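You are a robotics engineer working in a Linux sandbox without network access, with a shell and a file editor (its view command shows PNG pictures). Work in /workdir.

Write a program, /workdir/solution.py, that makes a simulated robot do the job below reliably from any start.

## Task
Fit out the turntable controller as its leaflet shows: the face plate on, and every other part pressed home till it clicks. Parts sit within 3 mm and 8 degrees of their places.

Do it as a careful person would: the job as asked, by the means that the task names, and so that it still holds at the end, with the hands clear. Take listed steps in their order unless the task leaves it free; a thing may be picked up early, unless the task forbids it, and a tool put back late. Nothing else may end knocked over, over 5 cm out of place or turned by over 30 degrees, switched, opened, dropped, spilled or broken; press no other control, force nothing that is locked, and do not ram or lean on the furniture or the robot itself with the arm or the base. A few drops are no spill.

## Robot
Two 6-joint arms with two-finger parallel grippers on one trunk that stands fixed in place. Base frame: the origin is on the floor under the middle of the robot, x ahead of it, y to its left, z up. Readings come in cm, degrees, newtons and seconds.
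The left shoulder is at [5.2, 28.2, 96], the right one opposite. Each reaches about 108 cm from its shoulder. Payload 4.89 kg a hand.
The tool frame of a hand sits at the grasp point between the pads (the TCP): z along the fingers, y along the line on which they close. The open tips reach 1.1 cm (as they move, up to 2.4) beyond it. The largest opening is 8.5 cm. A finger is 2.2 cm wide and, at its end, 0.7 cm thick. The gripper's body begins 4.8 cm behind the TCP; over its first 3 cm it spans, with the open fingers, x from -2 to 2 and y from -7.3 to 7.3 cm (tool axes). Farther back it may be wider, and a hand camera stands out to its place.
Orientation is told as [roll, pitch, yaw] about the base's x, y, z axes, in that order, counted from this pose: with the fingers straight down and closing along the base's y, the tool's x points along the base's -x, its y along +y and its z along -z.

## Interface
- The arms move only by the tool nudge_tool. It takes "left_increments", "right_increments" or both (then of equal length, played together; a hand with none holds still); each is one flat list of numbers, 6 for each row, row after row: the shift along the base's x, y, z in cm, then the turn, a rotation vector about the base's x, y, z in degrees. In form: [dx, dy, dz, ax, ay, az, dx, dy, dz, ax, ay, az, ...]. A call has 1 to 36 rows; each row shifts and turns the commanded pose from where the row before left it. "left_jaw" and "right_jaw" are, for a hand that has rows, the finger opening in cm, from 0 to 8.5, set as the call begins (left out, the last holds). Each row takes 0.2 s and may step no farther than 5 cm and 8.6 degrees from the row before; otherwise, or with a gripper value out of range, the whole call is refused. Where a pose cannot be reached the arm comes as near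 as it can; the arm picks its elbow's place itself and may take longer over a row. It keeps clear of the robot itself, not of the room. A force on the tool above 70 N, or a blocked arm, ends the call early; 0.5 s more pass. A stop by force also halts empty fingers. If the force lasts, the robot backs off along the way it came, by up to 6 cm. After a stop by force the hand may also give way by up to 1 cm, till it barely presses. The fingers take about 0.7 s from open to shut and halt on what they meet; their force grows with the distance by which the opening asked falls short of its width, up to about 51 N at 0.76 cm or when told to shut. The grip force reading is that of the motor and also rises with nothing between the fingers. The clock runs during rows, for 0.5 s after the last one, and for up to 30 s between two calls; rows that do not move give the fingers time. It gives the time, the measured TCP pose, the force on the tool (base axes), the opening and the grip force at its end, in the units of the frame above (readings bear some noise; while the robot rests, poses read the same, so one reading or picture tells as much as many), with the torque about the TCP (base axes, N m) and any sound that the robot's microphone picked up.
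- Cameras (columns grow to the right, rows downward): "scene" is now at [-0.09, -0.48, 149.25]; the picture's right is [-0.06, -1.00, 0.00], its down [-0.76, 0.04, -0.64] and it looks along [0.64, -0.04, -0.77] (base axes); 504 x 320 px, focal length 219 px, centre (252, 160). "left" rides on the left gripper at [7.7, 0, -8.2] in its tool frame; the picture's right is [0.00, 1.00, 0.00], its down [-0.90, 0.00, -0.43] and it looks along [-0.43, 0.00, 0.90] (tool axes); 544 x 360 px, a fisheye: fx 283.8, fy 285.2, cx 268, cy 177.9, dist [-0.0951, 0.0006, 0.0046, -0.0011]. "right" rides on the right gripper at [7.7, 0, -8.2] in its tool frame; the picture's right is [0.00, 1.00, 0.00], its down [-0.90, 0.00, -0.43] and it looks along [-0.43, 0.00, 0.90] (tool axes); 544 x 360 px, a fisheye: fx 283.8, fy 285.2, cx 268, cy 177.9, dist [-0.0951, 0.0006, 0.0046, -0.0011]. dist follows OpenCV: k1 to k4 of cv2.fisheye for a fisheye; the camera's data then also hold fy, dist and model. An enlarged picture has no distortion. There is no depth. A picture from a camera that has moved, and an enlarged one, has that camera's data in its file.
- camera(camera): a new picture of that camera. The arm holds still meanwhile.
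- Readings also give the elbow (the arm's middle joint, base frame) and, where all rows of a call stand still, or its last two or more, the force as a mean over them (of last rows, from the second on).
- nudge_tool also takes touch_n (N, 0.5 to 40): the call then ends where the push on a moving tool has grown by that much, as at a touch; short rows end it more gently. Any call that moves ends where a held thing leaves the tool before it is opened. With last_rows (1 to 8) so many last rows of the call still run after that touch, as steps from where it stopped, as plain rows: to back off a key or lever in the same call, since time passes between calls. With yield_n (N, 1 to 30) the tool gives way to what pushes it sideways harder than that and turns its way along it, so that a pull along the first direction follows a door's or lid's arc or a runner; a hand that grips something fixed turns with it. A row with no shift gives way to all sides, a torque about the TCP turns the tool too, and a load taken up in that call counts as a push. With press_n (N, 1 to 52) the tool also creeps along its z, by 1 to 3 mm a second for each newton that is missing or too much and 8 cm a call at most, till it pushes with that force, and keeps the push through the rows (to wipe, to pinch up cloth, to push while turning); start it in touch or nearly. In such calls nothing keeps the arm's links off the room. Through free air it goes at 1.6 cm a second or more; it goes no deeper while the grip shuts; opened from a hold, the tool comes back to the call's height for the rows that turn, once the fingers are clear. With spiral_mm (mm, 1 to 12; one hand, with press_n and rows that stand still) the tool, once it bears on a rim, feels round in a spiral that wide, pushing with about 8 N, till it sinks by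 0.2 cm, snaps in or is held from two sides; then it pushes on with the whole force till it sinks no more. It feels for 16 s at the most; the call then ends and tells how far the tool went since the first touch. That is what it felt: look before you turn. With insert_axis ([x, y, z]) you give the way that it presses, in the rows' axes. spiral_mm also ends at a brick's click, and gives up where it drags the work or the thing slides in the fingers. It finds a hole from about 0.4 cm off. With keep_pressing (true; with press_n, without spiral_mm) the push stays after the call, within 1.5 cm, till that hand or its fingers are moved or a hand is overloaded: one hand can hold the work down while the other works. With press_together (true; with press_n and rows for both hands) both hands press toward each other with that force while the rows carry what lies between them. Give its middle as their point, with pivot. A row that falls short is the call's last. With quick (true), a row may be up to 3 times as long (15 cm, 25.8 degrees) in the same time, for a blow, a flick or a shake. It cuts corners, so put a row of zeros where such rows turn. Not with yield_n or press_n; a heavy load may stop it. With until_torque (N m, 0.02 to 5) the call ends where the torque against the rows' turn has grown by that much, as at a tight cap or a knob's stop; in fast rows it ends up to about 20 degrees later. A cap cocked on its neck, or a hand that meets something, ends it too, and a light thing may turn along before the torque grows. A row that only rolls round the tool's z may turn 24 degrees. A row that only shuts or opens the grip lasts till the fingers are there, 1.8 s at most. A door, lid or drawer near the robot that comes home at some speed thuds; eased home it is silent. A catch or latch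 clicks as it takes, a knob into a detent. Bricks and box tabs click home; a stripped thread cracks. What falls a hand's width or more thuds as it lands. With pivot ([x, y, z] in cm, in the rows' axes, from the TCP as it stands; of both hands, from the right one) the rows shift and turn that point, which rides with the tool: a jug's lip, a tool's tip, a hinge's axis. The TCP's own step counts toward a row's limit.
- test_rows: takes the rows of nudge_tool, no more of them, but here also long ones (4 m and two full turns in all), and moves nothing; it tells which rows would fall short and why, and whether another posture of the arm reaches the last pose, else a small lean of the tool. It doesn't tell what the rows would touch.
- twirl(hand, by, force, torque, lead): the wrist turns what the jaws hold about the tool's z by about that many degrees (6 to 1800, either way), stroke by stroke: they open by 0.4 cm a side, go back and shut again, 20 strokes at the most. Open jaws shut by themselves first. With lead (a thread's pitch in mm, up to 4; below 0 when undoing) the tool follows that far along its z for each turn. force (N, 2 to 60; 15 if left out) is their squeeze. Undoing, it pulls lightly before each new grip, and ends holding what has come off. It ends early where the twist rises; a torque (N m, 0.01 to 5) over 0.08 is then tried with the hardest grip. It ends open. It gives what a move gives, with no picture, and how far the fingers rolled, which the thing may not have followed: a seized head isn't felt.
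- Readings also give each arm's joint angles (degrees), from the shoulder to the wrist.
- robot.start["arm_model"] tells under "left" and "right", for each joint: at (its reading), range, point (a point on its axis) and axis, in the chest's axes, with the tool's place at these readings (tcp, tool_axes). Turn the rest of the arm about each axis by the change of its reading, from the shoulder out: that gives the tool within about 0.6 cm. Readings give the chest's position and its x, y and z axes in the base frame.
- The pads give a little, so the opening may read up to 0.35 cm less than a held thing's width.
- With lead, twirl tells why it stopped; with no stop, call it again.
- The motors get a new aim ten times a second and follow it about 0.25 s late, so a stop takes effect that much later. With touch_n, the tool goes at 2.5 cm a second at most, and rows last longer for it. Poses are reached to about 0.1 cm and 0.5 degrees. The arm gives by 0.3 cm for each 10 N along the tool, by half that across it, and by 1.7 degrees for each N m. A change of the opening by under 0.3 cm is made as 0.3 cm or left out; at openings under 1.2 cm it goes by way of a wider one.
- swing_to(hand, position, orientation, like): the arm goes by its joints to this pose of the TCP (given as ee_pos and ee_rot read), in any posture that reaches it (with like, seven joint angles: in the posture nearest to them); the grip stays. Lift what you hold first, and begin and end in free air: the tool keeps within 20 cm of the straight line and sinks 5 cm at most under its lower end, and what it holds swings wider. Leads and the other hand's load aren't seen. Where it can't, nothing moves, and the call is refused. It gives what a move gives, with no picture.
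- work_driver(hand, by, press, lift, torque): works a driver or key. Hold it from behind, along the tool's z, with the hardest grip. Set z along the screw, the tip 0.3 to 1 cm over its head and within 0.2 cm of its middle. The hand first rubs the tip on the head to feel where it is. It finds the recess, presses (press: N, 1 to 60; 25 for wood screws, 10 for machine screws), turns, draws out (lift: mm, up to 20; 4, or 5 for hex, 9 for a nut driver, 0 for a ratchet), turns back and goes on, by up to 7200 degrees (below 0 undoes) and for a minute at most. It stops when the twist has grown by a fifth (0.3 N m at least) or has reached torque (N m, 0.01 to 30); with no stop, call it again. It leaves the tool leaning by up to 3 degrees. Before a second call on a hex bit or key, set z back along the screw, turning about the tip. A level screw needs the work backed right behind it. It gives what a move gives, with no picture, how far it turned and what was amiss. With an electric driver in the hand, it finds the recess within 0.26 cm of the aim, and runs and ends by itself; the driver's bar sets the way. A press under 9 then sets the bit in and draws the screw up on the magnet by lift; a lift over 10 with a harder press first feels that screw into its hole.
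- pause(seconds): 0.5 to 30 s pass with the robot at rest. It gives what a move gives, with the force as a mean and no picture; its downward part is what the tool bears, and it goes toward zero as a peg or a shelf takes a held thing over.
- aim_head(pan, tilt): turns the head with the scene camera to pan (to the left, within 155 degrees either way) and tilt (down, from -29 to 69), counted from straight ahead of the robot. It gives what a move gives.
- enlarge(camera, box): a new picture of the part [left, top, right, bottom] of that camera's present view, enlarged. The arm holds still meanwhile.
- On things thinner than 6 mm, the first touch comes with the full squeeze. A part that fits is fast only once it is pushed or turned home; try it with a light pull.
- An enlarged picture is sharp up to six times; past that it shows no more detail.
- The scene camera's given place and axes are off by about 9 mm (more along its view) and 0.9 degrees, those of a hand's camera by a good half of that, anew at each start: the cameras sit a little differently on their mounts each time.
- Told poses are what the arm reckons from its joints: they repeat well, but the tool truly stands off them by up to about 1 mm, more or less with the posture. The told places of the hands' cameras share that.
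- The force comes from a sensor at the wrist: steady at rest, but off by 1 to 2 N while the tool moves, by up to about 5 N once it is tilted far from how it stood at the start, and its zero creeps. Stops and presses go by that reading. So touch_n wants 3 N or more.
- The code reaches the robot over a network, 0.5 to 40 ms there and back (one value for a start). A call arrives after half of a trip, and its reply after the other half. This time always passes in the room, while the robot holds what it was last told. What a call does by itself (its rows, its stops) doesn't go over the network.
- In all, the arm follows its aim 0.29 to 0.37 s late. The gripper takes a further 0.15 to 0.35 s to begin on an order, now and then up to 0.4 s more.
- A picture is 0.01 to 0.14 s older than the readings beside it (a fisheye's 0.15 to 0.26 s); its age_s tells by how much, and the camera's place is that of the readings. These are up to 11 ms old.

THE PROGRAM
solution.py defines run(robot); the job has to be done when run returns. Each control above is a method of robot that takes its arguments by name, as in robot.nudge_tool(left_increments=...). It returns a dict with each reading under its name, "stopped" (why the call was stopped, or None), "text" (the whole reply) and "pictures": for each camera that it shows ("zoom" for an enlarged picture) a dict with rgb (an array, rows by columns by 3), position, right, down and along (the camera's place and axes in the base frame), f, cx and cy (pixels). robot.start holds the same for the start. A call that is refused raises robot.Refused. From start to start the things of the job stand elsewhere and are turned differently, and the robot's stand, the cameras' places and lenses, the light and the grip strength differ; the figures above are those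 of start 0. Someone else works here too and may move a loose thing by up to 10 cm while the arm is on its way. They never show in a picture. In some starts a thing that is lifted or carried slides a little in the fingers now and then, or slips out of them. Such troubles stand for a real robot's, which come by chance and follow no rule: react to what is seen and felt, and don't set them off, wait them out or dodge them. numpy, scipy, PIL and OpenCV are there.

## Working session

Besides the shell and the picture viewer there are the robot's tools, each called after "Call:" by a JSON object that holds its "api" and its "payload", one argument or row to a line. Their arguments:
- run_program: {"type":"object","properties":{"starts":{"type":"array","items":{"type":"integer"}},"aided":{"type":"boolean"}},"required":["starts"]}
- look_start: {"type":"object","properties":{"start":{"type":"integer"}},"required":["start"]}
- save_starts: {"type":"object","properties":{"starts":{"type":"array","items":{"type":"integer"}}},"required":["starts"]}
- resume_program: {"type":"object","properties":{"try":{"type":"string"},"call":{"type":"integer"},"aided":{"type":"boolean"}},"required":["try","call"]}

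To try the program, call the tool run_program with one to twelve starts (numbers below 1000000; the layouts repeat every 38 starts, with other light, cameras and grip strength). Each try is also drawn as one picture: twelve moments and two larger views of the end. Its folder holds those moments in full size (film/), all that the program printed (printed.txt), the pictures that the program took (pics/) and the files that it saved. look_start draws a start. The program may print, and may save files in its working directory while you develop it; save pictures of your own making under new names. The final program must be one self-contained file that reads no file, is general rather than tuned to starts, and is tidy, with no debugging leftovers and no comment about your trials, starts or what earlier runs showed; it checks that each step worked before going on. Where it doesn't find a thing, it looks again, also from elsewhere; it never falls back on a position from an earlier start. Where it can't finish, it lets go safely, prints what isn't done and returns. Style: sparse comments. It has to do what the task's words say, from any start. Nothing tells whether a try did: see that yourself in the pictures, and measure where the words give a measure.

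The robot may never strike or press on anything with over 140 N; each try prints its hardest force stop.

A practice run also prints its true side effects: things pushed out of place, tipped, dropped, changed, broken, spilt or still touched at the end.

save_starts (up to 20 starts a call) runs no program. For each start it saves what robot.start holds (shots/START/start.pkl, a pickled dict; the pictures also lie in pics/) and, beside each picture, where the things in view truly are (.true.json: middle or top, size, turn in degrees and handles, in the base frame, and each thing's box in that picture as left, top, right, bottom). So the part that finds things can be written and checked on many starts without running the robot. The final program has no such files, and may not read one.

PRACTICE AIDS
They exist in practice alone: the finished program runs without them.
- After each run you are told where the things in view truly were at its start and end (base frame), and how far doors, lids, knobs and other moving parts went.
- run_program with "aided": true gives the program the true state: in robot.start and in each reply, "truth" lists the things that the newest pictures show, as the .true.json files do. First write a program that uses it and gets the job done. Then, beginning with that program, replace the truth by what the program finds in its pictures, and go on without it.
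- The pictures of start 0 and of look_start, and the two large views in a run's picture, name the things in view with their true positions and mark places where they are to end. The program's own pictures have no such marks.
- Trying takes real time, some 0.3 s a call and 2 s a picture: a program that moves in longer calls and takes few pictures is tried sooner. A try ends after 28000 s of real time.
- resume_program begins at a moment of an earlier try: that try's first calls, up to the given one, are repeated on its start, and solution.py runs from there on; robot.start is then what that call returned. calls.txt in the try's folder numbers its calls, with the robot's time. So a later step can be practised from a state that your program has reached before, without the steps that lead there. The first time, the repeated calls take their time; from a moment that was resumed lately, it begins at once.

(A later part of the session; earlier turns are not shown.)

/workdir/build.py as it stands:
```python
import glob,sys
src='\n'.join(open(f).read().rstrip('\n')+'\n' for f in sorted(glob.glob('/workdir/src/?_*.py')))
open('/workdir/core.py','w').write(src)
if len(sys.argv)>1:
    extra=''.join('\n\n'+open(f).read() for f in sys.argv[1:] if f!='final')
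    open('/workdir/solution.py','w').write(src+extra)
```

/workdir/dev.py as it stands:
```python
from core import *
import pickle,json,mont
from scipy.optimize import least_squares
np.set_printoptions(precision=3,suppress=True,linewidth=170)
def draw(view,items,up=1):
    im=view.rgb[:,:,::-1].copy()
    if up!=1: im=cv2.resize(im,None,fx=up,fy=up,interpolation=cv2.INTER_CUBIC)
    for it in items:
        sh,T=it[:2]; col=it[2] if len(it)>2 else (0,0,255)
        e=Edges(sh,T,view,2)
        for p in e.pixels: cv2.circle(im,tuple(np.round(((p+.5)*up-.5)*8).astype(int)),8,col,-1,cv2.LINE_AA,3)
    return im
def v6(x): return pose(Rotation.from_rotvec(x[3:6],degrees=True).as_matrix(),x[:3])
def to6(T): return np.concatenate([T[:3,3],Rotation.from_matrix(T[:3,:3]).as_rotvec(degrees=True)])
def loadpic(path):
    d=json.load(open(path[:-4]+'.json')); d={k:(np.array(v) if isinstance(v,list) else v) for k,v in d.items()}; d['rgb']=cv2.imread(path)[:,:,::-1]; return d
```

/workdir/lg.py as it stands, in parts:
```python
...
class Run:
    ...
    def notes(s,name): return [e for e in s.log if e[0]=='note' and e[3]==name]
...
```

```bash
cd /workdir && python3 tr.py runs/037_start20055 565 625 | cut -c1-220; python3 - <<'E'
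from lg import *
r=Run('runs/037_start20055')
for e in r.notes('truth'):
    if 560<=e[1]<=620:
        print(e[1],[(t['name'][:8],np.round(t['centre'],1).tolist(),t.get('tilt')) for t in e[4] if 'knob' in t['name'] or 'leaflet' in t['name']])
E
```

```text
565 821 r5 jaw=4.7 [88.34 -9.37 80.78] [-0.  0. 55.] F [0. 0. 0.] w 4.77
566 822 r4  [88.33 -9.37 83.21] [-0.  0. 55.] F [ 0.  1. -0.] w 4.77
554 566 insert False
567 823 r2  [88.31 -9.36 86.4 ] [-0.  0. 55.] F [ 0.  0. -1.] w 4.77
569 829 r27 jaw=8.5 [ 79.49 -15.62  93.13] [  -0.   35. -120.] F [0. 2. 0.] w 8.51
572 833 r14 jaw=8.5 [80.82 -0.56 94.68] [  0. -24. -60.] F [ 0.  0. -0.] w 8.51
575 836 r13 jaw=8.5 [77.38 -6.73 94.84] [  0. -24.  -0.] F [-0.  2. -0.] w 8.51
576   match assembly [0.02 0.   0.   0.   0.06 0.06] 0.60
576 NOTE check face plate False False True (array([0.12, 0.06, 1.51]), 0.84)
577 PLAN knob at [105.4 -14.1  74.5] tilt 32 ('right', 'lean 35/60', 'w 2.2', 'gape 3.9', 'board 0', array([ 79.3, -25.5,  74.9])) cpu 0.2
579 842 r24 jaw=8.5 [104.88 -13.41  87.11] [  18.   31. -150.] F [0. 2. 1.] w 8.51
580   match knob [-0.02 -0.03  0.02 -0.34  0.45 -1.3 ] 0.80
580   overlap 0.58
580 580 confirm True
581 844 r3 jaw=3.88 [104.88 -13.42  87.1 ] [  18.   31. -150.] F [0. 2. 1.] w 3.87
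582 845 r2  [104.58 -12.31  81.85] [  18.   30. -151.] F [-1.  2.  1.] w 3.87
583 848 r8 touch_n=5 [104.96 -13.26  77.87] [  18.   30. -152.] F [-0.  2.  1.] w 3.87
584 849 r6 touch_n=4 [104.91 -13.49  77.5 ] [  18.   30. -152.] F [-0.  2.  1.] w 3.87
585 852 r5 jaw=0.0 [104.91 -13.49  77.51] [  18.   30. -152.] F [-0.  2.  1.] w 0.0
586 854 r5 jaw=3.88 [104.91 -13.49  77.51] [  18.   30. -152.] F [-0.  2.  1.] w 3.87
587 855 r4  [104.62 -12.77  80.25] [  18.   30. -152.] F [ 0.  2. -0.] w 3.87
577 587 pick False
588 856 r3  [104.63 -12.76  87.33] [  18.   30. -152.] F [-0.  2.  0.] w 3.87
590 858 r7 jaw=8.5 [104.37 -14.57  86.62] [   0.   35. -150.] F [0. 3. 1.] w 8.51
593 864 r26 jaw=8.5 [100.56 -13.7   87.11] [  0. -24.  -0.] F [-0.  2. -0.] w 8.51
587 594 inspect black [105.7 -13.8  75.7] False
596 868 r17 jaw=8.5 [ 52.06  -0.18 106.13] [ 0. -8. 30.] F [ 1.  0. -1.] w 8.51
599 871 r8 jaw=8.5 [ 64.6   12.66 106.11] [-0. -8. 30.] F [ 0.  1. -0.] w 8.51
602 873 r9 jaw=8.5 [ 80.38  -2.9  106.18] [ 0. -8. 30.] F [ 0.  1. -0.] w 8.51
605 875 r8 jaw=8.5 [ 67.51 -15.71 106.13] [ 0. -8. 30.] F [ 0.  1. -1.] w 8.51
608 878 r9 jaw=8.5 [ 83.11 -31.26 106.15] [ 0. -8. 30.] F [-0.  1. -1.] w 8.51
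611 880 r6 jaw=8.5 [ 88.69 -22.65 102.58] [  0. -24.  30.] F [-0.  2.  0.] w 8.51
612 MAP 8 []
587 612 recover None
614 888 r28 jaw=8.5 [105.23 -16.91  85.77] [  -0.   35. -150.] F [-0.  2.  1.] w 8.51
612 615 inspect black [111.5 -13.2  75.5] False
617 890 r8 jaw=8.5 [ 87.09 -23.82  86.45] [  -0.   35. -150.] F [0. 3. 0.] w 8.51
620 893 r14 jaw=8.5 [ 88.58 -18.15  86.89] [ -0. -24. -90.] F [ 0. -0. -1.] w 8.51
621   read knob sc 0.82 lead 0.55 tilt 1 [ 88.68 -23.06  75.73]
615 621 inspect black [ 88.4 -23.1  75.5] True
622 PLAN knob at [ 88.7 -23.1  74.9] tilt 1 ('right', 'lean 1/0', 'w 2.2', 'gape 3.9', 'seat', array([ 84.8, -14.4,  79.9])) cpu 1.4
624 897 r7 jaw=8.5 [ 88.76 -23.03  85.32] [   1.   -0. -107.] F [ 0.  1. -0.] w 8.51
625   match knob [ 0.01 -0.03  0.02  0.07 -0.11  0.3 ] 0.81
625   overlap 0.95
625 625 confirm True
561 [('fluted k', [88.7, -23.1, 75.7], 0), ('controll', [108.0, 7.2, 87.3], 0)]
570 [('fluted k', [88.7, -23.1, 75.7], 0), ('controll', [108.0, 7.2, 87.3], 0)]
573 [('fluted k', [88.7, -23.1, 75.7], 0), ('fluted k', [105.7, -13.8, 75.3], 33), ('controll', [108.0, 7.2, 87.3], 0)]
576 [('fluted k', [88.7, -23.1, 75.7], 0), ('fluted k', [105.7, -13.8, 75.3], 33), ('controll', [108.0, 7.2, 87.3], 0)]
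580 [('fluted k', [88.7, -23.1, 75.7], 0), ('fluted k', [105.7, -13.8, 75.3], 33), ('controll', [108.0, 7.2, 87.3], 0)]
591 [('fluted k', [88.7, -23.1, 75.7], 0), ('controll', [108.0, 7.2, 87.3], 0)]
594 [('fluted k', [88.7, -23.1, 75.7], 0), ('fluted k', [113.0, -13.0, 74.8], 0), ('controll', [108.0, 7.2, 87.3], 0)]
597 [('fluted k', [88.7, -23.1, 75.7], 0)]
600 [('fluted k', [88.7, -23.1, 75.7], 0)]
603 [('fluted k', [88.7, -23.1, 75.7], 0), ('fluted k', [113.0, -13.0, 74.8], 0), ('controll', [108.0, 7.2, 87.3], 0)]
606 [('fluted k', [88.7, -23.1, 75.7], 0), ('fluted k', [113.0, -13.0, 74.8], 0)]
609 [('fluted k', [88.7, -23.1, 75.7], 0), ('fluted k', [113.0, -13.0, 74.8], 0)]
612 [('fluted k', [88.7, -23.1, 75.7], 0), ('fluted k', [113.0, -13.0, 74.8], 0), ('controll', [108.0, 7.2, 87.3], 0)]
615 [('fluted k', [88.7, -23.1, 75.7], 0), ('fluted k', [113.0, -13.0, 74.8], 0), ('controll', [108.0, 7.2, 87.3], 0)]
618 [('fluted k', [88.7, -23.1, 75.7], 0), ('controll', [108.0, 7.2, 87.3], 0)]
```

```bash
cd /workdir && cat > solution.py <<'E'
import numpy as np
def run(robot):
    def look(tag):
        r = robot.camera(camera="right")
        s = robot.camera(camera="scene")
        print(tag, r["t"], r["right_ee_pos"], r["right_opening"], [(t["centre"], t.get("tilt")) for q in (r, s) for t in q.get("truth", []) if "knob" in t["name"] and t["centre"][0] > 100])
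        return r
    r = look("start")
    def go(p, n, **k):
        d = (np.array(p) - np.array(r["right_ee_pos"])) / n
        return robot.nudge_tool(right_increments=list(np.tile(np.r_[d, 0, 0, 0], n)) + [0] * 6, **k)
    for p in ([104.58, -12.31, 81.85], [104.7, -12.6, 80.5], [104.85, -12.95, 79.2], [104.96, -13.26, 77.87], [104.91, -13.49, 77.5]):
        go(p, 3)
        r = look("step")
    robot.nudge_tool(right_increments=[0] * 30, right_jaw=0)
    look("shut")
E
```

```text
(no output)
```

Call:
{"api": "resume_program", "payload": {
  "try": "runs/037_start20055",
  "call": 581,
  "aided": true
}}

```text
start 20055: the program crashed; ended at 844 s after 2 calls; force stops 0; side effects: none; picture: runs/038_start20055/film.png
truly, at the start (base frame, cm): controller chassis middle [84.5, -6.7, 78.0], turned 55.0 degrees; face plate middle [54.9, 0.1, 75.6], turned -16.0 degrees; orange relay middle [73.2, 16.4, 76.0], turned -15.0 degrees; fuse carrier middle [74.1, -27.1, 75.2], turned -54.0 degrees; fuse carrier middle [85.7, -33.4, 75.5], turned -21.0 degrees; short terminal plug middle [62.6, 12.7, 75.5], turned -141.0 degrees; long terminal plug middle [81.0, 9.0, 75.5], turned 0.0 degrees; timer module middle [93.8, -26.0, 75.6], turned -6.0 degrees; round capacitor middle [69.9, 2.8, 76.1], turned -5.0 degrees; fluted knob middle [88.7, -23.1, 75.7], turned 163.0 degrees; blue work board middle [77.8, -8.5, 74.4], turned -45.0 degrees; purple cloth middle [77.1, 29.3, 75.6], its own corners [[69.6, 39.0, 74.1], [81.7, 33.5, 74.1], [77.2, 19.2, 74.1], [74.1, 19.8, 74.1]], 26% lying open
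truly, at the end (base frame, cm): controller chassis middle [84.6, -6.7, 78.0], turned 55.0 degrees; face plate middle [88.3, -9.4, 79.0], turned 55.0 degrees; orange relay middle [76.6, -10.1, 79.8], turned 54.0 degrees; fuse carrier middle [82.1, -2.2, 78.9], turned 54.0 degrees; fuse carrier middle [84.7, 1.5, 78.9], turned 55.0 degrees; short terminal plug middle [79.9, -12.5, 78.9], turned -125.0 degrees; long terminal plug middle [83.0, -8.3, 78.9], turned 55.0 degrees; timer module middle [87.1, -2.4, 79.2], turned -125.0 degrees; round capacitor middle [79.3, -6.2, 79.7], turned -106.0 degrees; fluted knob middle [88.7, -23.1, 75.7], turned 163.0 degrees; fluted knob middle [105.7, -13.8, 75.3], turned 4.0 degrees; controller leaflet middle [108.0, 7.2, 87.3], turned -42.0 degrees; blue work board middle [77.8, -8.5, 74.4], turned -45.0 degrees; cross coupler middle [125.9, -34.6, 75.3], turned 0.0 degrees; nylon spacer middle [132.2, -27.6, 75.8], turned -45.0 degrees; roller post middle [136.0, -20.7, 76.0], turned -45.0 degrees
Traceback (most recent call last):
  File "solution.py", line 8, in run
    r = look("start")
  File "solution.py", line 6, in look
    print(tag, r["t"], r["right_ee_pos"], r["right_opening"], [(t["centre"], t.get("tilt")) for q in (r, s) for t in q.get("truth", []) if "knob" in t["name"] and t["centre"][0] > 100])
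               ~^^^^^
KeyError: 't'
```

```bash
cd /workdir && cat > solution.py <<'E'
import numpy as np
def run(robot):
    def look(tag, r):
        shots = robot.camera(camera="right"), robot.camera(camera="scene")
        print(tag, r["t"], r["right_ee_pos"], r["right_opening"], [(t["centre"], t.get("tilt")) for q in shots for t in q.get("truth", []) if "knob" in t["name"] and t["centre"][0] > 100])
    r = robot.nudge_tool(right_increments=[0] * 6)
    look("start", r)
    for p in ([104.58, -12.31, 81.85], [104.7, -12.6, 80.5], [104.85, -12.95, 79.2], [104.96, -13.26, 77.87], [104.91, -13.49, 77.5]):
        d = (np.array(p) - np.array(r["right_ee_pos"])) / 3
        r = robot.nudge_tool(right_increments=np.tile(np.r_[d, 0, 0, 0], 3).tolist() + [0] * 6)
        look("step", r)
    look("shut", robot.nudge_tool(right_increments=[0] * 30, right_jaw=0))
E
```

```text
(no output)
```

Call:
{"api": "resume_program", "payload": {
  "try": "runs/037_start20055",
  "call": 581,
  "aided": true
}}

```text
start 20055: the program ran to its end; ended at 854 s after 21 calls; force stops 0; side effects: none; picture: runs/039_start20055/film.png
truly, at the start (base frame, cm): controller chassis middle [84.5, -6.7, 78.0], turned 55.0 degrees; face plate middle [54.9, 0.1, 75.6], turned -16.0 degrees; orange relay middle [73.2, 16.4, 76.0], turned -15.0 degrees; fuse carrier middle [74.1, -27.1, 75.2], turned -54.0 degrees; fuse carrier middle [85.7, -33.4, 75.5], turned -21.0 degrees; short terminal plug middle [62.6, 12.7, 75.5], turned -141.0 degrees; long terminal plug middle [81.0, 9.0, 75.5], turned 0.0 degrees; timer module middle [93.8, -26.0, 75.6], turned -6.0 degrees; round capacitor middle [69.9, 2.8, 76.1], turned -5.0 degrees; fluted knob middle [88.7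, -23.1, 75.7], turned 163.0 degrees; blue work board middle [77.8, -8.5, 74.4], turned -45.0 degrees; purple cloth middle [77.1, 29.3, 75.6], its own corners [[69.6, 39.0, 74.1], [81.7, 33.5, 74.1], [77.2, 19.2, 74.1], [74.1, 19.8, 74.1]], 26% lying open
truly, at the end (base frame, cm): controller chassis middle [84.6, -6.7, 78.0], turned 55.0 degrees; face plate middle [88.3, -9.4, 79.0], turned 55.0 degrees; orange relay middle [76.6, -10.1, 79.8], turned 54.0 degrees; fuse carrier middle [82.1, -2.2, 78.9], turned 54.0 degrees; fuse carrier middle [84.7, 1.5, 78.9], turned 55.0 degrees; short terminal plug middle [79.9, -12.5, 78.9], turned -125.0 degrees; long terminal plug middle [83.0, -8.3, 78.9], turned 55.0 degrees; timer module middle [87.1, -2.4, 79.2], turned -125.0 degrees; round capacitor middle [79.3, -6.2, 79.7], turned -106.0 degrees; fluted knob middle [113.0, -13.0, 74.8], turned -47.0 degrees; controller leaflet middle [108.0, 7.2, 87.3], turned -42.0 degrees; blue work board middle [77.8, -8.5, 74.4], turned -45.0 degrees; cross coupler middle [125.9, -34.6, 75.3], turned 0.0 degrees; nylon spacer middle [132.2, -27.6, 75.8], turned -45.0 degrees; roller post middle [136.0, -20.7, 76.0], turned -45.0 degrees; nylon spacer middle [134.4, -29.7, 75.8], turned -45.0 degrees
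start 844.9 [104.87, -13.43, 87.09] 3.87 [([105.7, -13.8, 75.3], 33), ([105.7, -13.8, 75.3], 33)]
step 846.3 [104.61, -12.32, 81.82] 3.87 [([111.1, -13.6, 75.2], 23), ([111.4, -13.5, 75.1], 19)]
step 847.8 [104.69, -12.61, 80.56] 3.87 [([113.0, -13.0, 74.8], 0), ([113.0, -13.0, 74.8], 0)]
step 849.2 [104.82, -12.93, 79.22] 3.87 [([113.0, -13.0, 74.8], 0), ([113.0, -13.0, 74.8], 0)]
step 850.6 [104.99, -13.27, 77.78] 3.87 [([113.0, -13.0, 74.8], 0), ([113.0, -13.0, 74.8], 0)]
step 852.1 [104.87, -13.51, 77.55] 3.87 [([113.0, -13.0, 74.8], 0), ([113.0, -13.0, 74.8], 0)]
shut 854.1 [104.87, -13.51, 77.55] 0.0 [([113.0, -13.0, 74.8], 0), ([113.0, -13.0, 74.8], 0)]
```

```bash
cd /workdir && python3 build.py final && cmp solution.py solution_036.py && echo same; python3 -c "
L=[0,3,5,9,11,15,17,20,26,28,32,36]
print([30400+38*k+l for k,l in enumerate(L)])"; ls runs | grep -c start30; cat meas.py
```

```text
same
[30400, 30441, 30481, 30523, 30563, 30605, 30645, 30686, 30730, 30770, 30812, 30854]
1
# meas.py FILE: each line = start, chassis x y yaw, then x y z yaw for plate relay fuse fuse short long timer cap knob knob lens
from dev import *
import sys
names=['face plate','relay','fuse carrier','fuse carrier','short plug','long plug','timer','capacitor','knob','knob','lens']
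for l in open(sys.argv[1]):
    v=np.array(l.replace(',',' ').split(),float); C=pose(turn(Z,v[3]),(v[1],v[2],74.9)); P=v[4:].reshape(11,4); w=[]; used=set()
    for n,p in zip(names,P):
        q=carry(inverse(C),p[:3]); s=min((s for s in LEAFLET if s.name==n),key=lambda s:np.linalg.norm(s.seat[:3,3]-q)); used.add(id(s))
        e=q-carry(s.seat,s.kind.middle); per=360 if n=='face plate' else 180
        w.append((np.hypot(*e[:2]),abs(e[2]),0 if s.kind.round else abs((p[3]-v[3]+per/2)%per-per/2)))
    print(int(v[0]),len(used),'seats; worst aside %.2f cm, height %.2f cm, turn %.0f deg'%tuple(np.max(w,0)))
```

Call:
{"api": "run_program", "payload": {
  "starts": [30400,30441,30481,30523,30563,30605,30645,30686,30730,30770,30812,30854]
}}

```text
start 30400: the program ran to its end; ended at 1022 s after 704 calls; force stops 0; side effects: none; picture: runs/040_start30400/film.png
truly, at the start (base frame, cm): controller chassis middle [71.8, -1.3, 78.0], turned 31.0 degrees; face plate middle [47.0, 1.8, 75.6], turned -45.0 degrees; orange relay middle [60.6, 16.9, 76.0], turned -80.0 degrees; fuse carrier middle [82.5, -22.9, 75.5], turned 15.0 degrees; fuse carrier middle [68.8, -25.3, 75.5], turned -143.0 degrees; short terminal plug middle [58.1, -10.5, 75.5], turned -25.0 degrees; long terminal plug middle [48.0, 15.0, 75.5], turned -125.0 degrees; timer module middle [78.9, -12.7, 75.6], turned -172.0 degrees; round capacitor middle [48.9, 8.6, 76.1], turned -30.0 degrees; fluted knob middle [74.2, -30.0, 75.7], turned -115.0 degrees; fluted knob middle [67.5, -20.1, 75.7], turned -134.0 degrees; purple cloth middle [66.5, 32.8, 75.6], its own corners [[59.0, 42.5, 74.1], [71.1, 37.0, 74.1], [66.6, 22.7, 74.1], [63.5, 23.4, 74.1]], 26% lying open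; blue work board middle [67.2, -5.0, 74.4], turned -45.0 degrees
truly, at the end (base frame, cm): controller chassis middle [72.0, -1.3, 78.0], turned 31.0 degrees; face plate middle [74.4, -5.2, 79.0], turned 31.0 degrees; orange relay middle [63.3, -1.2, 79.8], turned 31.0 degrees; fuse carrier middle [75.4, 6.2, 78.9], turned 31.0 degrees; fuse carrier middle [71.5, 3.8, 78.9], turned 31.0 degrees; short terminal plug middle [65.4, -4.8, 78.9], turned -148.0 degrees; long terminal plug middle [69.9, -2.1, 78.9], turned -149.0 degrees; timer module middle [76.0, 1.7, 79.2], turned -149.0 degrees; round capacitor middle [67.3, 1.2, 79.7], turned -50.0 degrees; fluted knob middle [69.1, -8.4, 80.7], turned -97.0 degrees; fluted knob middle [74.0, -5.4, 80.7], turned -130.0 degrees; red lamp lens middle [79.7, -2.0, 80.6], turned -73.0 degrees; door lever middle [64.4, 87.2, 102.1], turned to -0.0 degrees (shut 0.0, open 40.0)
truly, parts that move: door lever turns from 0 (shut) to 40 (open) degrees: -0 at the start, -0 to -0 on the way, -0 at the end
Not fitted: capacitor

start 30441: the program ran to its end; ended at 1083 s after 715 calls; force stops 0; side effects: none; picture: runs/040_start30441/film.png
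truly, at the start (base frame, cm): controller chassis middle [75.2, 5.2, 78.0], turned -44.0 degrees; face plate middle [53.6, 10.3, 75.6], turned -44.0 degrees; orange relay middle [53.4, 18.9, 76.0], turned 112.0 degrees; fuse carrier middle [72.9, -15.7, 75.5], turned 137.0 degrees; fuse carrier middle [92.4, -7.7, 75.5], turned -63.0 degrees; short terminal plug middle [61.1, 22.0, 75.5], turned 95.0 degrees; long terminal plug middle [62.0, 31.2, 75.5], turned -152.0 degrees; timer module middle [83.9, -7.7, 75.6], turned 135.0 degrees; round capacitor middle [74.5, 22.7, 76.1], turned -87.0 degrees; fluted knob middle [86.9, -11.4, 75.7], turned -139.0 degrees; fluted knob middle [76.7, -18.6, 75.7], turned 97.0 degrees; purple cloth middle [70.0, 43.4, 75.6], its own corners [[62.5, 53.1, 74.1], [74.6, 47.6, 74.1], [70.2, 33.3, 74.1], [67.0, 34.0, 74.1]], 26% lying open; blue work board middle [73.8, 3.7, 74.4], turned -44.0 degrees
truly, at the end (base frame, cm): controller chassis middle [75.3, 5.1, 78.0], turned -44.0 degrees; face plate middle [72.1, 1.8, 79.0], turned -44.0 degrees; orange relay middle [73.2, 13.6, 79.8], turned 135.0 degrees; fuse carrier middle [83.4, 3.7, 79.0], turned 135.0 degrees; fuse carrier middle [80.1, 6.9, 78.9], turned 136.0 degrees; short terminal plug middle [70.3, 10.6, 78.9], turned 135.0 degrees; long terminal plug middle [74.0, 7.0, 78.9], turned -44.0 degrees; timer module middle [79.2, 1.9, 79.2], turned -45.0 degrees; round capacitor middle [76.7, 10.3, 79.7], turned -82.0 degrees; fluted knob middle [67.7, 6.2, 80.7], turned -130.0 degrees; fluted knob middle [71.8, 2.1, 80.7], turned 121.0 degrees; red lamp lens middle [76.5, -2.5, 80.6], turned 27.0 degrees
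All parts are fitted.

start 30481: the program ran to its end; ended at 1181 s after 803 calls; force stops 3, the hardest at 824 N; side effects: none; picture: runs/040_start30481/film.png
truly, at the start (base frame, cm): controller chassis middle [74.2, -9.6, 78.0], turned -46.0 degrees; face plate middle [52.8, -3.8, 75.6], turned -46.0 degrees; orange relay middle [53.1, 5.3, 76.0], turned -23.0 degrees; fuse carrier middle [102.3, -19.2, 75.2], turned 137.0 degrees; fuse carrier middle [86.6, -34.9, 75.5], turned -62.0 degrees; short terminal plug middle [65.7, 2.8, 75.5], turned -10.0 degrees; long terminal plug middle [59.6, 2.4, 75.5], turned -26.0 degrees; timer module middle [92.9, -20.8, 75.6], turned -69.0 degrees; round capacitor middle [64.5, 15.6, 76.1], turned -168.0 degrees; fluted knob middle [80.7, -39.4, 75.7], turned -18.0 degrees; fluted knob middle [96.6, -25.3, 75.7], turned 32.0 degrees; red lamp lens middle [85.4, -29.8, 75.7], turned 29.0 degrees; purple cloth middle [73.5, 25.7, 75.6], its own corners [[66.0, 35.5, 74.1], [78.2, 30.0, 74.1], [73.7, 15.6, 74.1], [70.5, 16.3, 74.1]], 26% lying open; blue work board middle [72.8, -11.0, 74.4], turned -46.0 degrees
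truly, at the end (base frame, cm): controller chassis middle [74.4, -9.5, 78.0], turned -46.0 degrees; face plate middle [71.0, -12.6, 79.0], turned -46.0 degrees; orange relay middle [72.6, -0.9, 79.8], turned 134.0 degrees; fuse carrier middle [82.4, -11.2, 78.9], turned 134.0 degrees; fuse carrier middle [79.3, -7.9, 78.9], turned 135.0 degrees; short terminal plug middle [69.6, -3.9, 78.9], turned 134.0 degrees; long terminal plug middle [73.2, -7.6, 78.9], turned -47.0 degrees; timer module middle [78.1, -12.8, 79.2], turned -46.0 degrees; round capacitor middle [75.9, -4.4, 79.7], turned -98.0 degrees; fluted knob middle [70.8, -12.4, 80.7], turned 7.0 degrees; fluted knob middle [66.8, -8.1, 80.7], turned 47.0 degrees; red lamp lens middle [75.3, -17.1, 80.6], turned 27.0 degrees; door lever middle [71.5, 80.1, 102.1], turned to -0.0 degrees (shut 0.0, open 40.0)
truly, parts that move: door lever turns from 0 (shut) to 40 (open) degrees: -0 at the start, -0 to -0 on the way, -0 at the end
The relay slipped out of the fingers; looking for it.
The fuse carrier was not gripped; looking for it again.
All parts are fitted.

start 30523: the program ran to its end; ended at 1220 s after 765 calls; force stops 0; side effects: none; picture: runs/040_start30523/film.png
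truly, at the start (base frame, cm): controller chassis middle [76.2, 2.5, 78.0], turned -44.0 degrees; face plate middle [54.6, 7.6, 75.6], turned -44.0 degrees; orange relay middle [54.5, 16.8, 76.0], turned 73.0 degrees; fuse carrier middle [87.9, -17.9, 75.5], turned 44.0 degrees; fuse carrier middle [83.9, -10.5, 75.5], turned -153.0 degrees; short terminal plug middle [62.0, 27.1, 75.5], turned -143.0 degrees; long terminal plug middle [68.0, 17.1, 75.5], turned 174.0 degrees; timer module middle [84.9, -23.7, 75.6], turned -34.0 degrees; round capacitor middle [72.0, 24.0, 76.1], turned -57.0 degrees; fluted knob middle [94.5, -14.5, 75.7], turned -121.0 degrees; fluted knob middle [76.5, -17.5, 75.7], turned -41.0 degrees; red lamp lens middle [98.1, 1.7, 74.8], turned 109.0 degrees; purple cloth middle [73.5, 39.9, 75.6], its own corners [[66.0, 49.6, 74.1], [78.2, 44.1, 74.1], [73.7, 29.8, 74.1], [70.5, 30.4, 74.1]], 26% lying open; blue work board middle [74.8, 1.1, 74.4], turned -44.0 degrees
truly, at the end (base frame, cm): controller chassis middle [76.3, 2.5, 78.0], turned -44.0 degrees; face plate middle [73.1, -0.9, 79.0], turned -45.0 degrees; orange relay middle [74.2, 11.0, 79.8], turned 136.0 degrees; fuse carrier middle [84.3, 1.1, 79.0], turned -43.0 degrees; fuse carrier middle [81.1, 4.2, 78.9], turned 135.0 degrees; short terminal plug middle [71.3, 8.0, 78.9], turned 136.0 degrees; long terminal plug middle [75.0, 4.3, 78.9], turned 135.0 degrees; timer module middle [80.1, -0.8, 79.2], turned -44.0 degrees; round capacitor middle [77.6, 7.6, 79.7], turned -13.0 degrees; fluted knob middle [68.6, 3.6, 80.7], turned -100.0 degrees; fluted knob middle [72.8, -0.5, 80.7], turned -33.0 degrees; red lamp lens middle [77.5, -5.1, 80.6], turned 113.0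 degrees
The fuse carrier was not gripped; looking for it again.
All parts are fitted.

start 30563: the program ran to its end; ended at 983 s after 674 calls; force stops 0; side effects: none; picture: runs/040_start30563/film.png
truly, at the start (base frame, cm): controller chassis middle [72.8, -7.8, 78.0], turned -45.0 degrees; face plate middle [51.2, -2.6, 75.6], turned -45.0 degrees; orange relay middle [56.3, 12.7, 76.0], turned -62.0 degrees; fuse carrier middle [77.5, -31.6, 75.5], turned -54.0 degrees; fuse carrier middle [100.4, -15.5, 75.1], turned 50.0 degrees; short terminal plug middle [65.5, 13.3, 75.5], turned 49.0 degrees; long terminal plug middle [57.1, 5.3, 75.5], turned -30.0 degrees; timer module middle [67.3, -24.2, 75.6], turned 118.0 degrees; round capacitor middle [66.2, 4.9, 76.1], turned 18.0 degrees; fluted knob middle [87.8, -30.8, 75.7], turned -175.0 degrees; fluted knob middle [69.4, -30.1, 75.1], turned -39.0 degrees; red lamp lens middle [93.3, -7.8, 74.8], turned -80.0 degrees; purple cloth middle [70.0, 29.3, 75.6], its own corners [[62.5, 39.0, 74.1], [74.6, 33.5, 74.1], [70.2, 19.2, 74.1], [67.0, 19.8, 74.1]], 26% lying open; blue work board middle [71.4, -9.2, 74.4], turned -45.0 degrees
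truly, at the end (base frame, cm): controller chassis middle [72.9, -7.7, 78.0], turned -45.0 degrees; face plate middle [69.6, -10.9, 79.0], turned -45.0 degrees; orange relay middle [70.8, 0.7, 79.8], turned -46.0 degrees; fuse carrier middle [81.0, -9.2, 78.9], turned 136.0 degrees; fuse carrier middle [77.7, -6.0, 78.9], turned 136.0 degrees; short terminal plug middle [67.9, -2.3, 78.9], turned -44.0 degrees; long terminal plug middle [71.6, -5.9, 78.9], turned -45.0 degrees; timer module middle [76.7, -11.0, 79.2], turned 135.0 degrees; round capacitor middle [74.2, -2.7, 79.8], turned -97.0 degrees; fluted knob middle [69.4, -10.7, 80.7], turned -162.0 degrees; fluted knob middle [65.2, -6.6, 80.7], turned -45.0 degrees; red lamp lens middle [74.1, -15.4, 80.6], turned -85.0 degrees; door lever middle [67.9, 83.7, 102.1], turned to -0.0 degrees (shut 0.0, open 40.0)
truly, parts that move: door lever turns from 0 (shut) to 40 (open) degrees: -0 at the start, -0 to -0 on the way, -0 at the end
Not fitted: capacitor

start 30605: the program ran to its end; ended at 1021 s after 694 calls; force stops 0; side effects: none; picture: runs/040_start30605/film.png
truly, at the start (base frame, cm): controller chassis middle [77.1, -2.6, 78.0], turned -77.0 degrees; face plate middle [53.6, 8.4, 75.6], turned 148.0 degrees; orange relay middle [66.8, 21.8, 76.0], turned -173.0 degrees; fuse carrier middle [103.0, -11.3, 75.5], turned -52.0 degrees; fuse carrier middle [82.6, -23.1, 75.5], turned 35.0 degrees; short terminal plug middle [66.3, 12.0, 75.5], turned 55.0 degrees; long terminal plug middle [58.2, 12.8, 76.1], turned -44.0 degrees; timer module middle [82.8, -32.2, 75.6], turned -89.0 degrees; round capacitor middle [60.9, 16.5, 76.1], turned -120.0 degrees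; fluted knob middle [94.6, -18.4, 75.7], turned -94.0 degrees; fluted knob middle [90.5, -15.6, 75.7], turned -148.0 degrees; red lamp lens middle [74.6, -19.9, 75.7], turned -148.0 degrees; purple cloth middle [73.5, 32.8, 75.6], its own corners [[66.0, 42.5, 74.1], [78.2, 37.0, 74.1], [73.7, 22.7, 74.1], [70.5, 23.4, 74.1]], 26% lying open; blue work board middle [74.7, -4.6, 74.4], turned -44.0 degrees
truly, at the end (base frame, cm): controller chassis middle [77.2, -2.5, 78.0], turned -77.0 degrees; face plate middle [72.6, -3.5, 79.0], turned -77.0 degrees; orange relay middle [80.0, 5.7, 79.8], turned 103.0 degrees; fuse carrier middle [82.1, -3.7, 78.9], turned -76.0 degrees; fuse carrier middle [83.2, -8.2, 79.0], turned 102.0 degrees; short terminal plug middle [76.0, 4.7, 78.9], turned 103.0 degrees; long terminal plug middle [77.1, -0.3, 78.9], turned -77.0 degrees; timer module middle [78.6, -7.4, 79.3], turned -78.0 degrees; round capacitor middle [81.1, 1.0, 79.7], turned -149.0 degrees; fluted knob middle [72.6, -3.2, 80.7], turned -96.0 degrees; fluted knob middle [71.3, 2.5, 80.7], turned -133.0 degrees; red lamp lens middle [74.0, -9.6, 80.6], turned -135.0 degrees
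The knob was not gripped; looking for it again.
All parts are fitted.

start 30645: the program ran to its end; ended at 1118 s after 746 calls; force stops 0; side effects: none; picture: runs/040_start30645/film.png
truly, at the start (base frame, cm): controller chassis middle [65.1, 0.0, 78.0], turned -45.0 degrees; face plate middle [49.9, -0.6, 75.6], turned -43.0 degrees; orange relay middle [48.2, 9.0, 76.0], turned -146.0 degrees; fuse carrier middle [74.6, -27.6, 75.5], turned 161.0 degrees; fuse carrier middle [88.4, -2.5, 74.6], turned -55.0 degrees; short terminal plug middle [38.7, 10.9, 75.5], turned 47.0 degrees; long terminal plug middle [60.3, 22.2, 75.5], turned -141.0 degrees; timer module middle [94.3, -8.8, 75.1], turned 126.0 degrees; round capacitor middle [49.9, 20.1, 76.1], turned -52.0 degrees; fluted knob middle [77.6, 2.5, 75.7], turned 64.0 degrees; fluted knob middle [66.2, -22.1, 75.7], turned 132.0 degrees; red lamp lens middle [84.9, -17.6, 75.7], turned 162.0 degrees; purple cloth middle [62.9, 36.4, 75.6], its own corners [[55.4, 46.1, 74.1], [67.6, 40.6, 74.1], [63.1, 26.2, 74.1], [59.9, 26.9, 74.1]], 26% lying open; controller leaflet middle [94.3, 11.1, 87.3], turned -48.0 degrees; blue work board middle [63.6, -1.4, 74.4], turned -45.0 degrees
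truly, at the end (base frame, cm): controller chassis middle [65.1, 0.0, 78.0], turned -45.0 degrees; face plate middle [61.9, -3.3, 79.0], turned -45.0 degrees; orange relay middle [63.2, 8.5, 79.8], turned 135.0 degrees; fuse carrier middle [73.2, -1.6, 78.9], turned 134.0 degrees; fuse carrier middle [69.9, 1.7, 78.9], turned -44.0 degrees; short terminal plug middle [60.2, 5.5, 78.9], turned 134.0 degrees; long terminal plug middle [63.9, 1.8, 78.9], turned -45.0 degrees; timer module middle [68.9, -3.2, 79.2], turned 135.0 degrees; round capacitor middle [66.5, 5.1, 79.7], turned -109.0 degrees; fluted knob middle [61.6, -3.0, 80.7], turned 46.0 degrees; fluted knob middle [57.5, 1.1, 80.7], turned 149.0 degrees; red lamp lens middle [66.3, -7.6, 80.6], turned 166.0 degrees; door lever middle [60.9, 90.7, 102.1], turned to -0.0 degrees (shut 0.0, open 40.0)
truly, parts that move: door lever turns from 0 (shut) to 40 (open) degrees: -0 at the start, -0 to -0 on the way, -0 at the end
All parts are fitted.

start 30686: the program ran to its end; ended at 1333 s after 908 calls; force stops 0; side effects: none; picture: runs/040_start30686/film.png
truly, at the start (base frame, cm): controller chassis middle [76.1, -14.0, 78.0], turned -118.0 degrees; face plate middle [54.1, -5.3, 75.6], turned -45.0 degrees; orange relay middle [72.2, 10.0, 76.0], turned -130.0 degrees; fuse carrier middle [96.5, -28.8, 75.5], turned -77.0 degrees; fuse carrier middle [73.8, -33.9, 75.2], turned -67.0 degrees; short terminal plug middle [62.8, -3.2, 75.5], turned -125.0 degrees; long terminal plug middle [61.0, 7.0, 75.5], turned -132.0 degrees; timer module middle [101.5, -18.9, 75.6], turned 94.0 degrees; round capacitor middle [54.9, 7.0, 76.1], turned -39.0 degrees; fluted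 knob middle [82.8, -33.3, 75.7], turned 158.0 degrees; fluted knob middle [86.8, -30.0, 75.7], turned 19.0 degrees; red lamp lens middle [99.3, -10.0, 74.8], turned -124.0 degrees; purple cloth middle [73.5, 25.7, 75.6], its own corners [[66.0, 35.5, 74.1], [78.2, 30.0, 74.1], [73.7, 15.6, 74.1], [70.5, 16.3, 74.1]], 26% lying open; blue work board middle [74.2, -12.0, 74.4], turned -45.0 degrees
truly, at the end (base frame, cm): controller chassis middle [76.2, -14.0, 78.0], turned -118.0 degrees; face plate middle [72.1, -11.7, 79.0], turned -118.0 degrees; orange relay middle [83.7, -9.7, 79.8], turned -119.0 degrees; fuse carrier middle [79.2, -18.1, 78.9], turned -119.0 degrees; fuse carrier middle [77.0, -22.2, 78.9], turned -119.0 degrees; short terminal plug middle [80.1, -7.7, 78.9], turned 61.0 degrees; long terminal plug middle [77.6, -12.2, 78.9], turned -118.0 degrees; timer module middle [74.2, -18.6, 79.3], turned 61.0 degrees; round capacitor middle [81.5, -13.9, 79.6], turned -88.0 degrees; fluted knob middle [72.3, -11.5, 80.7], turned 123.0 degrees; fluted knob middle [75.1, -6.4, 80.7], turned 43.0 degrees; red lamp lens middle [69.2, -17.3, 80.6], turned 142.0 degrees
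The fuse carrier slipped out of the fingers; looking for it.
The face plate slipped out of the fingers; looking for it.
The face plate slipped out of the fingers; looking for it.
The knob was not gripped; looking for it again.
The knob slipped out of the fingers; looking for it.
All parts are fitted.

start 30730: the program ran to its end; ended at 1117 s after 717 calls; force stops 0; side effects: none; picture: runs/040_start30730/film.png
truly, at the start (base frame, cm): controller chassis middle [68.6, 3.5, 78.0], turned -45.0 degrees; face plate middle [42.9, 12.0, 75.6], turned -41.0 degrees; orange relay middle [49.9, 12.3, 76.0], turned 125.0 degrees; fuse carrier middle [81.5, -6.9, 75.5], turned 164.0 degrees; short terminal plug middle [51.5, 20.5, 75.5], turned 109.0 degrees; long terminal plug middle [57.8, -1.7, 75.5], turned -2.0 degrees; timer module middle [93.3, -4.0, 75.6], turned 175.0 degrees; round capacitor middle [79.1, 12.9, 75.8], turned -50.0 degrees; fluted knob middle [75.7, -9.5, 75.7], turned 37.0 degrees; fluted knob middle [70.8, -13.5, 75.7], turned 174.0 degrees; red lamp lens middle [85.5, -11.1, 75.7], turned -87.0 degrees; blue work board middle [67.2, 2.1, 74.4], turned -45.0 degrees; purple cloth middle [66.5, 39.9, 75.6], its own corners [[59.0, 49.6, 74.1], [71.1, 44.1, 74.1], [66.6, 29.8, 74.1], [63.5, 30.4, 74.1]], 26% lying open
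truly, at the end (base frame, cm): controller chassis middle [68.7, 3.6, 78.0], turned -45.0 degrees; face plate middle [65.4, 0.2, 79.0], turned -45.0 degrees; orange relay middle [66.7, 12.1, 79.8], turned 134.0 degrees; fuse carrier middle [73.5, 5.3, 78.9], turned 136.0 degrees; fuse carrier middle [76.7, 2.0, 78.9], turned -45.0 degrees; short terminal plug middle [63.7, 9.1, 78.9], turned 135.0 degrees; long terminal plug middle [67.4, 5.4, 78.9], turned 135.0 degrees; timer module middle [72.5, 0.3, 79.3], turned -45.0 degrees; round capacitor middle [70.1, 8.7, 79.7], turned -41.0 degrees; fluted knob middle [61.0, 4.7, 80.7], turned 46.0 degrees; fluted knob middle [65.1, 0.6, 80.7], turned -178.0 degrees; red lamp lens middle [69.8, -4.1, 80.6], turned -86.0 degrees
All parts are fitted.

start 30770: the program ran to its end; ended at 1041 s after 683 calls; force stops 0; side effects: none; picture: runs/040_start30770/film.png
truly, at the start (base frame, cm): controller chassis middle [65.0, 6.1, 78.0], turned -44.0 degrees; face plate middle [43.4, 11.2, 75.6], turned -44.0 degrees; orange relay middle [43.0, 22.6, 76.0], turned 106.0 degrees; fuse carrier middle [78.8, -18.7, 75.5], turned 175.0 degrees; fuse carrier middle [71.6, -21.9, 75.5], turned 129.0 degrees; short terminal plug middle [54.0, 21.7, 75.5], turned 23.0 degrees; long terminal plug middle [62.5, 24.5, 75.5], turned -134.0 degrees; timer module middle [72.5, -7.6, 75.6], turned 146.0 degrees; round capacitor middle [57.9, 22.7, 76.1], turned -66.0 degrees; fluted knob middle [90.5, 2.8, 74.8], turned -144.0 degrees; fluted knob middle [66.0, -12.1, 75.7], turned -149.0 degrees; red lamp lens middle [78.5, -0.4, 75.7], turned 11.0 degrees; purple cloth middle [62.9, 43.4, 75.6],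 its own corners [[55.4, 53.1, 74.1], [67.6, 47.6, 74.1], [63.1, 33.3, 74.1], [59.9, 34.0, 74.1]], 26% lying open; blue work board middle [63.6, 4.7, 74.4], turned -44.0 degrees
truly, at the end (base frame, cm): controller chassis middle [65.1, 6.1, 78.0], turned -44.0 degrees; face plate middle [61.9, 2.8, 79.0], turned -44.0 degrees; orange relay middle [63.0, 14.5, 79.8], turned 135.0 degrees; fuse carrier middle [73.2, 4.6, 78.9], turned 136.0 degrees; fuse carrier middle [69.9, 7.9, 78.9], turned 136.0 degrees; short terminal plug middle [60.0, 11.6, 78.9], turned -44.0 degrees; long terminal plug middle [63.8, 7.9, 78.9], turned -44.0 degrees; timer module middle [68.9, 2.9, 79.2], turned 136.0 degrees; round capacitor middle [66.4, 11.2, 79.6], turned 157.0 degrees; fluted knob middle [57.4, 7.1, 80.7], turned -142.0 degrees; fluted knob middle [61.6, 3.1, 80.7], turned -135.0 degrees; red lamp lens middle [66.3, -1.5, 80.6], turned 6.0 degrees; purple cloth middle [62.9, 43.4, 75.6], its own corners [[55.4, 53.1, 74.1], [67.6, 47.6, 74.1], [63.1, 33.3, 74.1], [59.9, 34.0, 74.1]], 26% lying open
All parts are fitted.

start 30812: the program ran to its end; ended at 1054 s after 708 calls; force stops 0; side effects: none; picture: runs/040_start30812/film.png
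truly, at the start (base frame, cm): controller chassis middle [44.8, -42.2, 78.0], turned -91.0 degrees; face plate middle [33.6, -23.0, 75.6], turned -91.0 degrees; orange relay middle [33.0, -36.9, 76.0], turned 101.0 degrees; fuse carrier middle [39.8, -62.6, 75.5], turned 120.0 degrees; fuse carrier middle [36.9, -68.1, 75.5], turned 70.0 degrees; short terminal plug middle [41.4, -14.3, 75.5], turned 162.0 degrees; long terminal plug middle [52.8, -22.7, 75.5], turned 148.0 degrees; timer module middle [28.7, -56.6, 75.6], turned 77.0 degrees; round capacitor middle [57.6, -32.2, 76.1], turned -67.0 degrees; fluted knob middle [43.4, -57.1, 75.7], turned -35.0 degrees; fluted knob middle [49.9, -60.5, 75.7], turned 88.0 degrees; red lamp lens middle [55.9, -68.1, 75.7], turned 37.0 degrees; controller leaflet middle [75.1, -48.9, 87.3], turned -97.0 degrees; blue work board middle [42.8, -42.1, 74.4], turned -91.0 degrees; purple cloth middle [70.2, -13.8, 75.6], its own corners [[71.8, -1.6, 74.1], [76.5, -14.1, 74.1], [63.2, -21.0, 74.1], [61.4, -18.3, 74.1]], 26% lying open
truly, at the end (base frame, cm): controller chassis middle [44.8, -42.2, 78.0], turned -91.0 degrees; face plate middle [40.1, -42.1, 79.0], turned -91.0 degrees; orange relay middle [49.5, -34.9, 79.8], turned 89.0 degrees; fuse carrier middle [49.4, -44.5, 78.9], turned 89.0 degrees; fuse carrier middle [49.3, -49.0, 79.0], turned -91.0 degrees; short terminal plug middle [45.3, -34.8, 79.0], turned -91.0 degrees; long terminal plug middle [45.2, -40.0, 78.9], turned -91.0 degrees; timer module middle [45.1, -47.2, 79.2], turned 90.0 degrees; round capacitor middle [49.4, -39.7, 79.6], turned 105.0 degrees; fluted knob middle [40.2, -41.7, 80.7], turned -13.0 degrees; fluted knob middle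 [40.3, -35.9, 80.7], turned 119.0 degrees; red lamp lens middle [40.1, -48.3, 80.6], turned 47.0 degrees
The fuse carrier slipped out of the fingers; looking for it.
The long plug slipped out of the fingers; looking for it.
All parts are fitted.

start 30854: the program ran to its end; ended at 1136 s after 760 calls; force stops 0; side effects: none; picture: runs/040_start30854/film.png
truly, at the start (base frame, cm): controller chassis middle [66.7, -1.4, 78.0], turned -45.0 degrees; face plate middle [42.0, 12.3, 75.6], turned 147.0 degrees; orange relay middle [50.7, 18.2, 76.0], turned 40.0 degrees; fuse carrier middle [86.3, -15.9, 75.5], turned -18.0 degrees; fuse carrier middle [82.3, -11.8, 75.5], turned 33.0 degrees; short terminal plug middle [52.0, 3.3, 75.5], turned -38.0 degrees; long terminal plug middle [57.9, 11.7, 75.5], turned -105.0 degrees; timer module middle [63.3, -23.9, 75.2], turned 121.0 degrees; round capacitor middle [59.0, 24.1, 76.1], turned -169.0 degrees; fluted knob middle [71.9, -29.5, 75.7], turned -18.0 degrees; fluted knob middle [76.0, -27.9, 75.7], turned -128.0 degrees; red lamp lens middle [80.2, 1.0, 75.7], turned -28.0 degrees; purple cloth middle [62.9, 36.4, 75.6], its own corners [[55.4, 46.1, 74.1], [67.6, 40.6, 74.1], [63.1, 26.2, 74.1], [59.9, 26.9, 74.1]], 26% lying open; controller leaflet middle [92.6, 13.1, 87.3], turned -51.0 degrees; blue work board middle [65.3, -2.8, 74.4], turned -45.0 degrees
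truly, at the end (base frame, cm): controller chassis middle [66.8, -1.4, 78.0], turned -45.0 degrees; face plate middle [63.5, -4.6, 79.0], turned -45.0 degrees; orange relay middle [64.9, 7.2, 79.8], turned 135.0 degrees; fuse carrier middle [74.8, -3.0, 78.9], turned 134.0 degrees; fuse carrier middle [71.7, 0.3, 79.0], turned 134.0 degrees; short terminal plug middle [61.9, 4.2, 78.9], turned -46.0 degrees; long terminal plug middle [65.6, 0.5, 78.9], turned -45.0 degrees; timer module middle [70.6, -4.6, 79.2], turned 135.0 degrees; round capacitor middle [68.3, 3.7, 79.7], turned -80.0 degrees; fluted knob middle [63.3, -4.3, 80.7], turned 0.0 degrees; fluted knob middle [59.2, -0.2, 80.7], turned -102.0 degrees; red lamp lens middle [67.9, -9.0, 80.6], turned -38.0 degrees
The fuse carrier was not gripped; looking for it again.
All parts are fitted.
```

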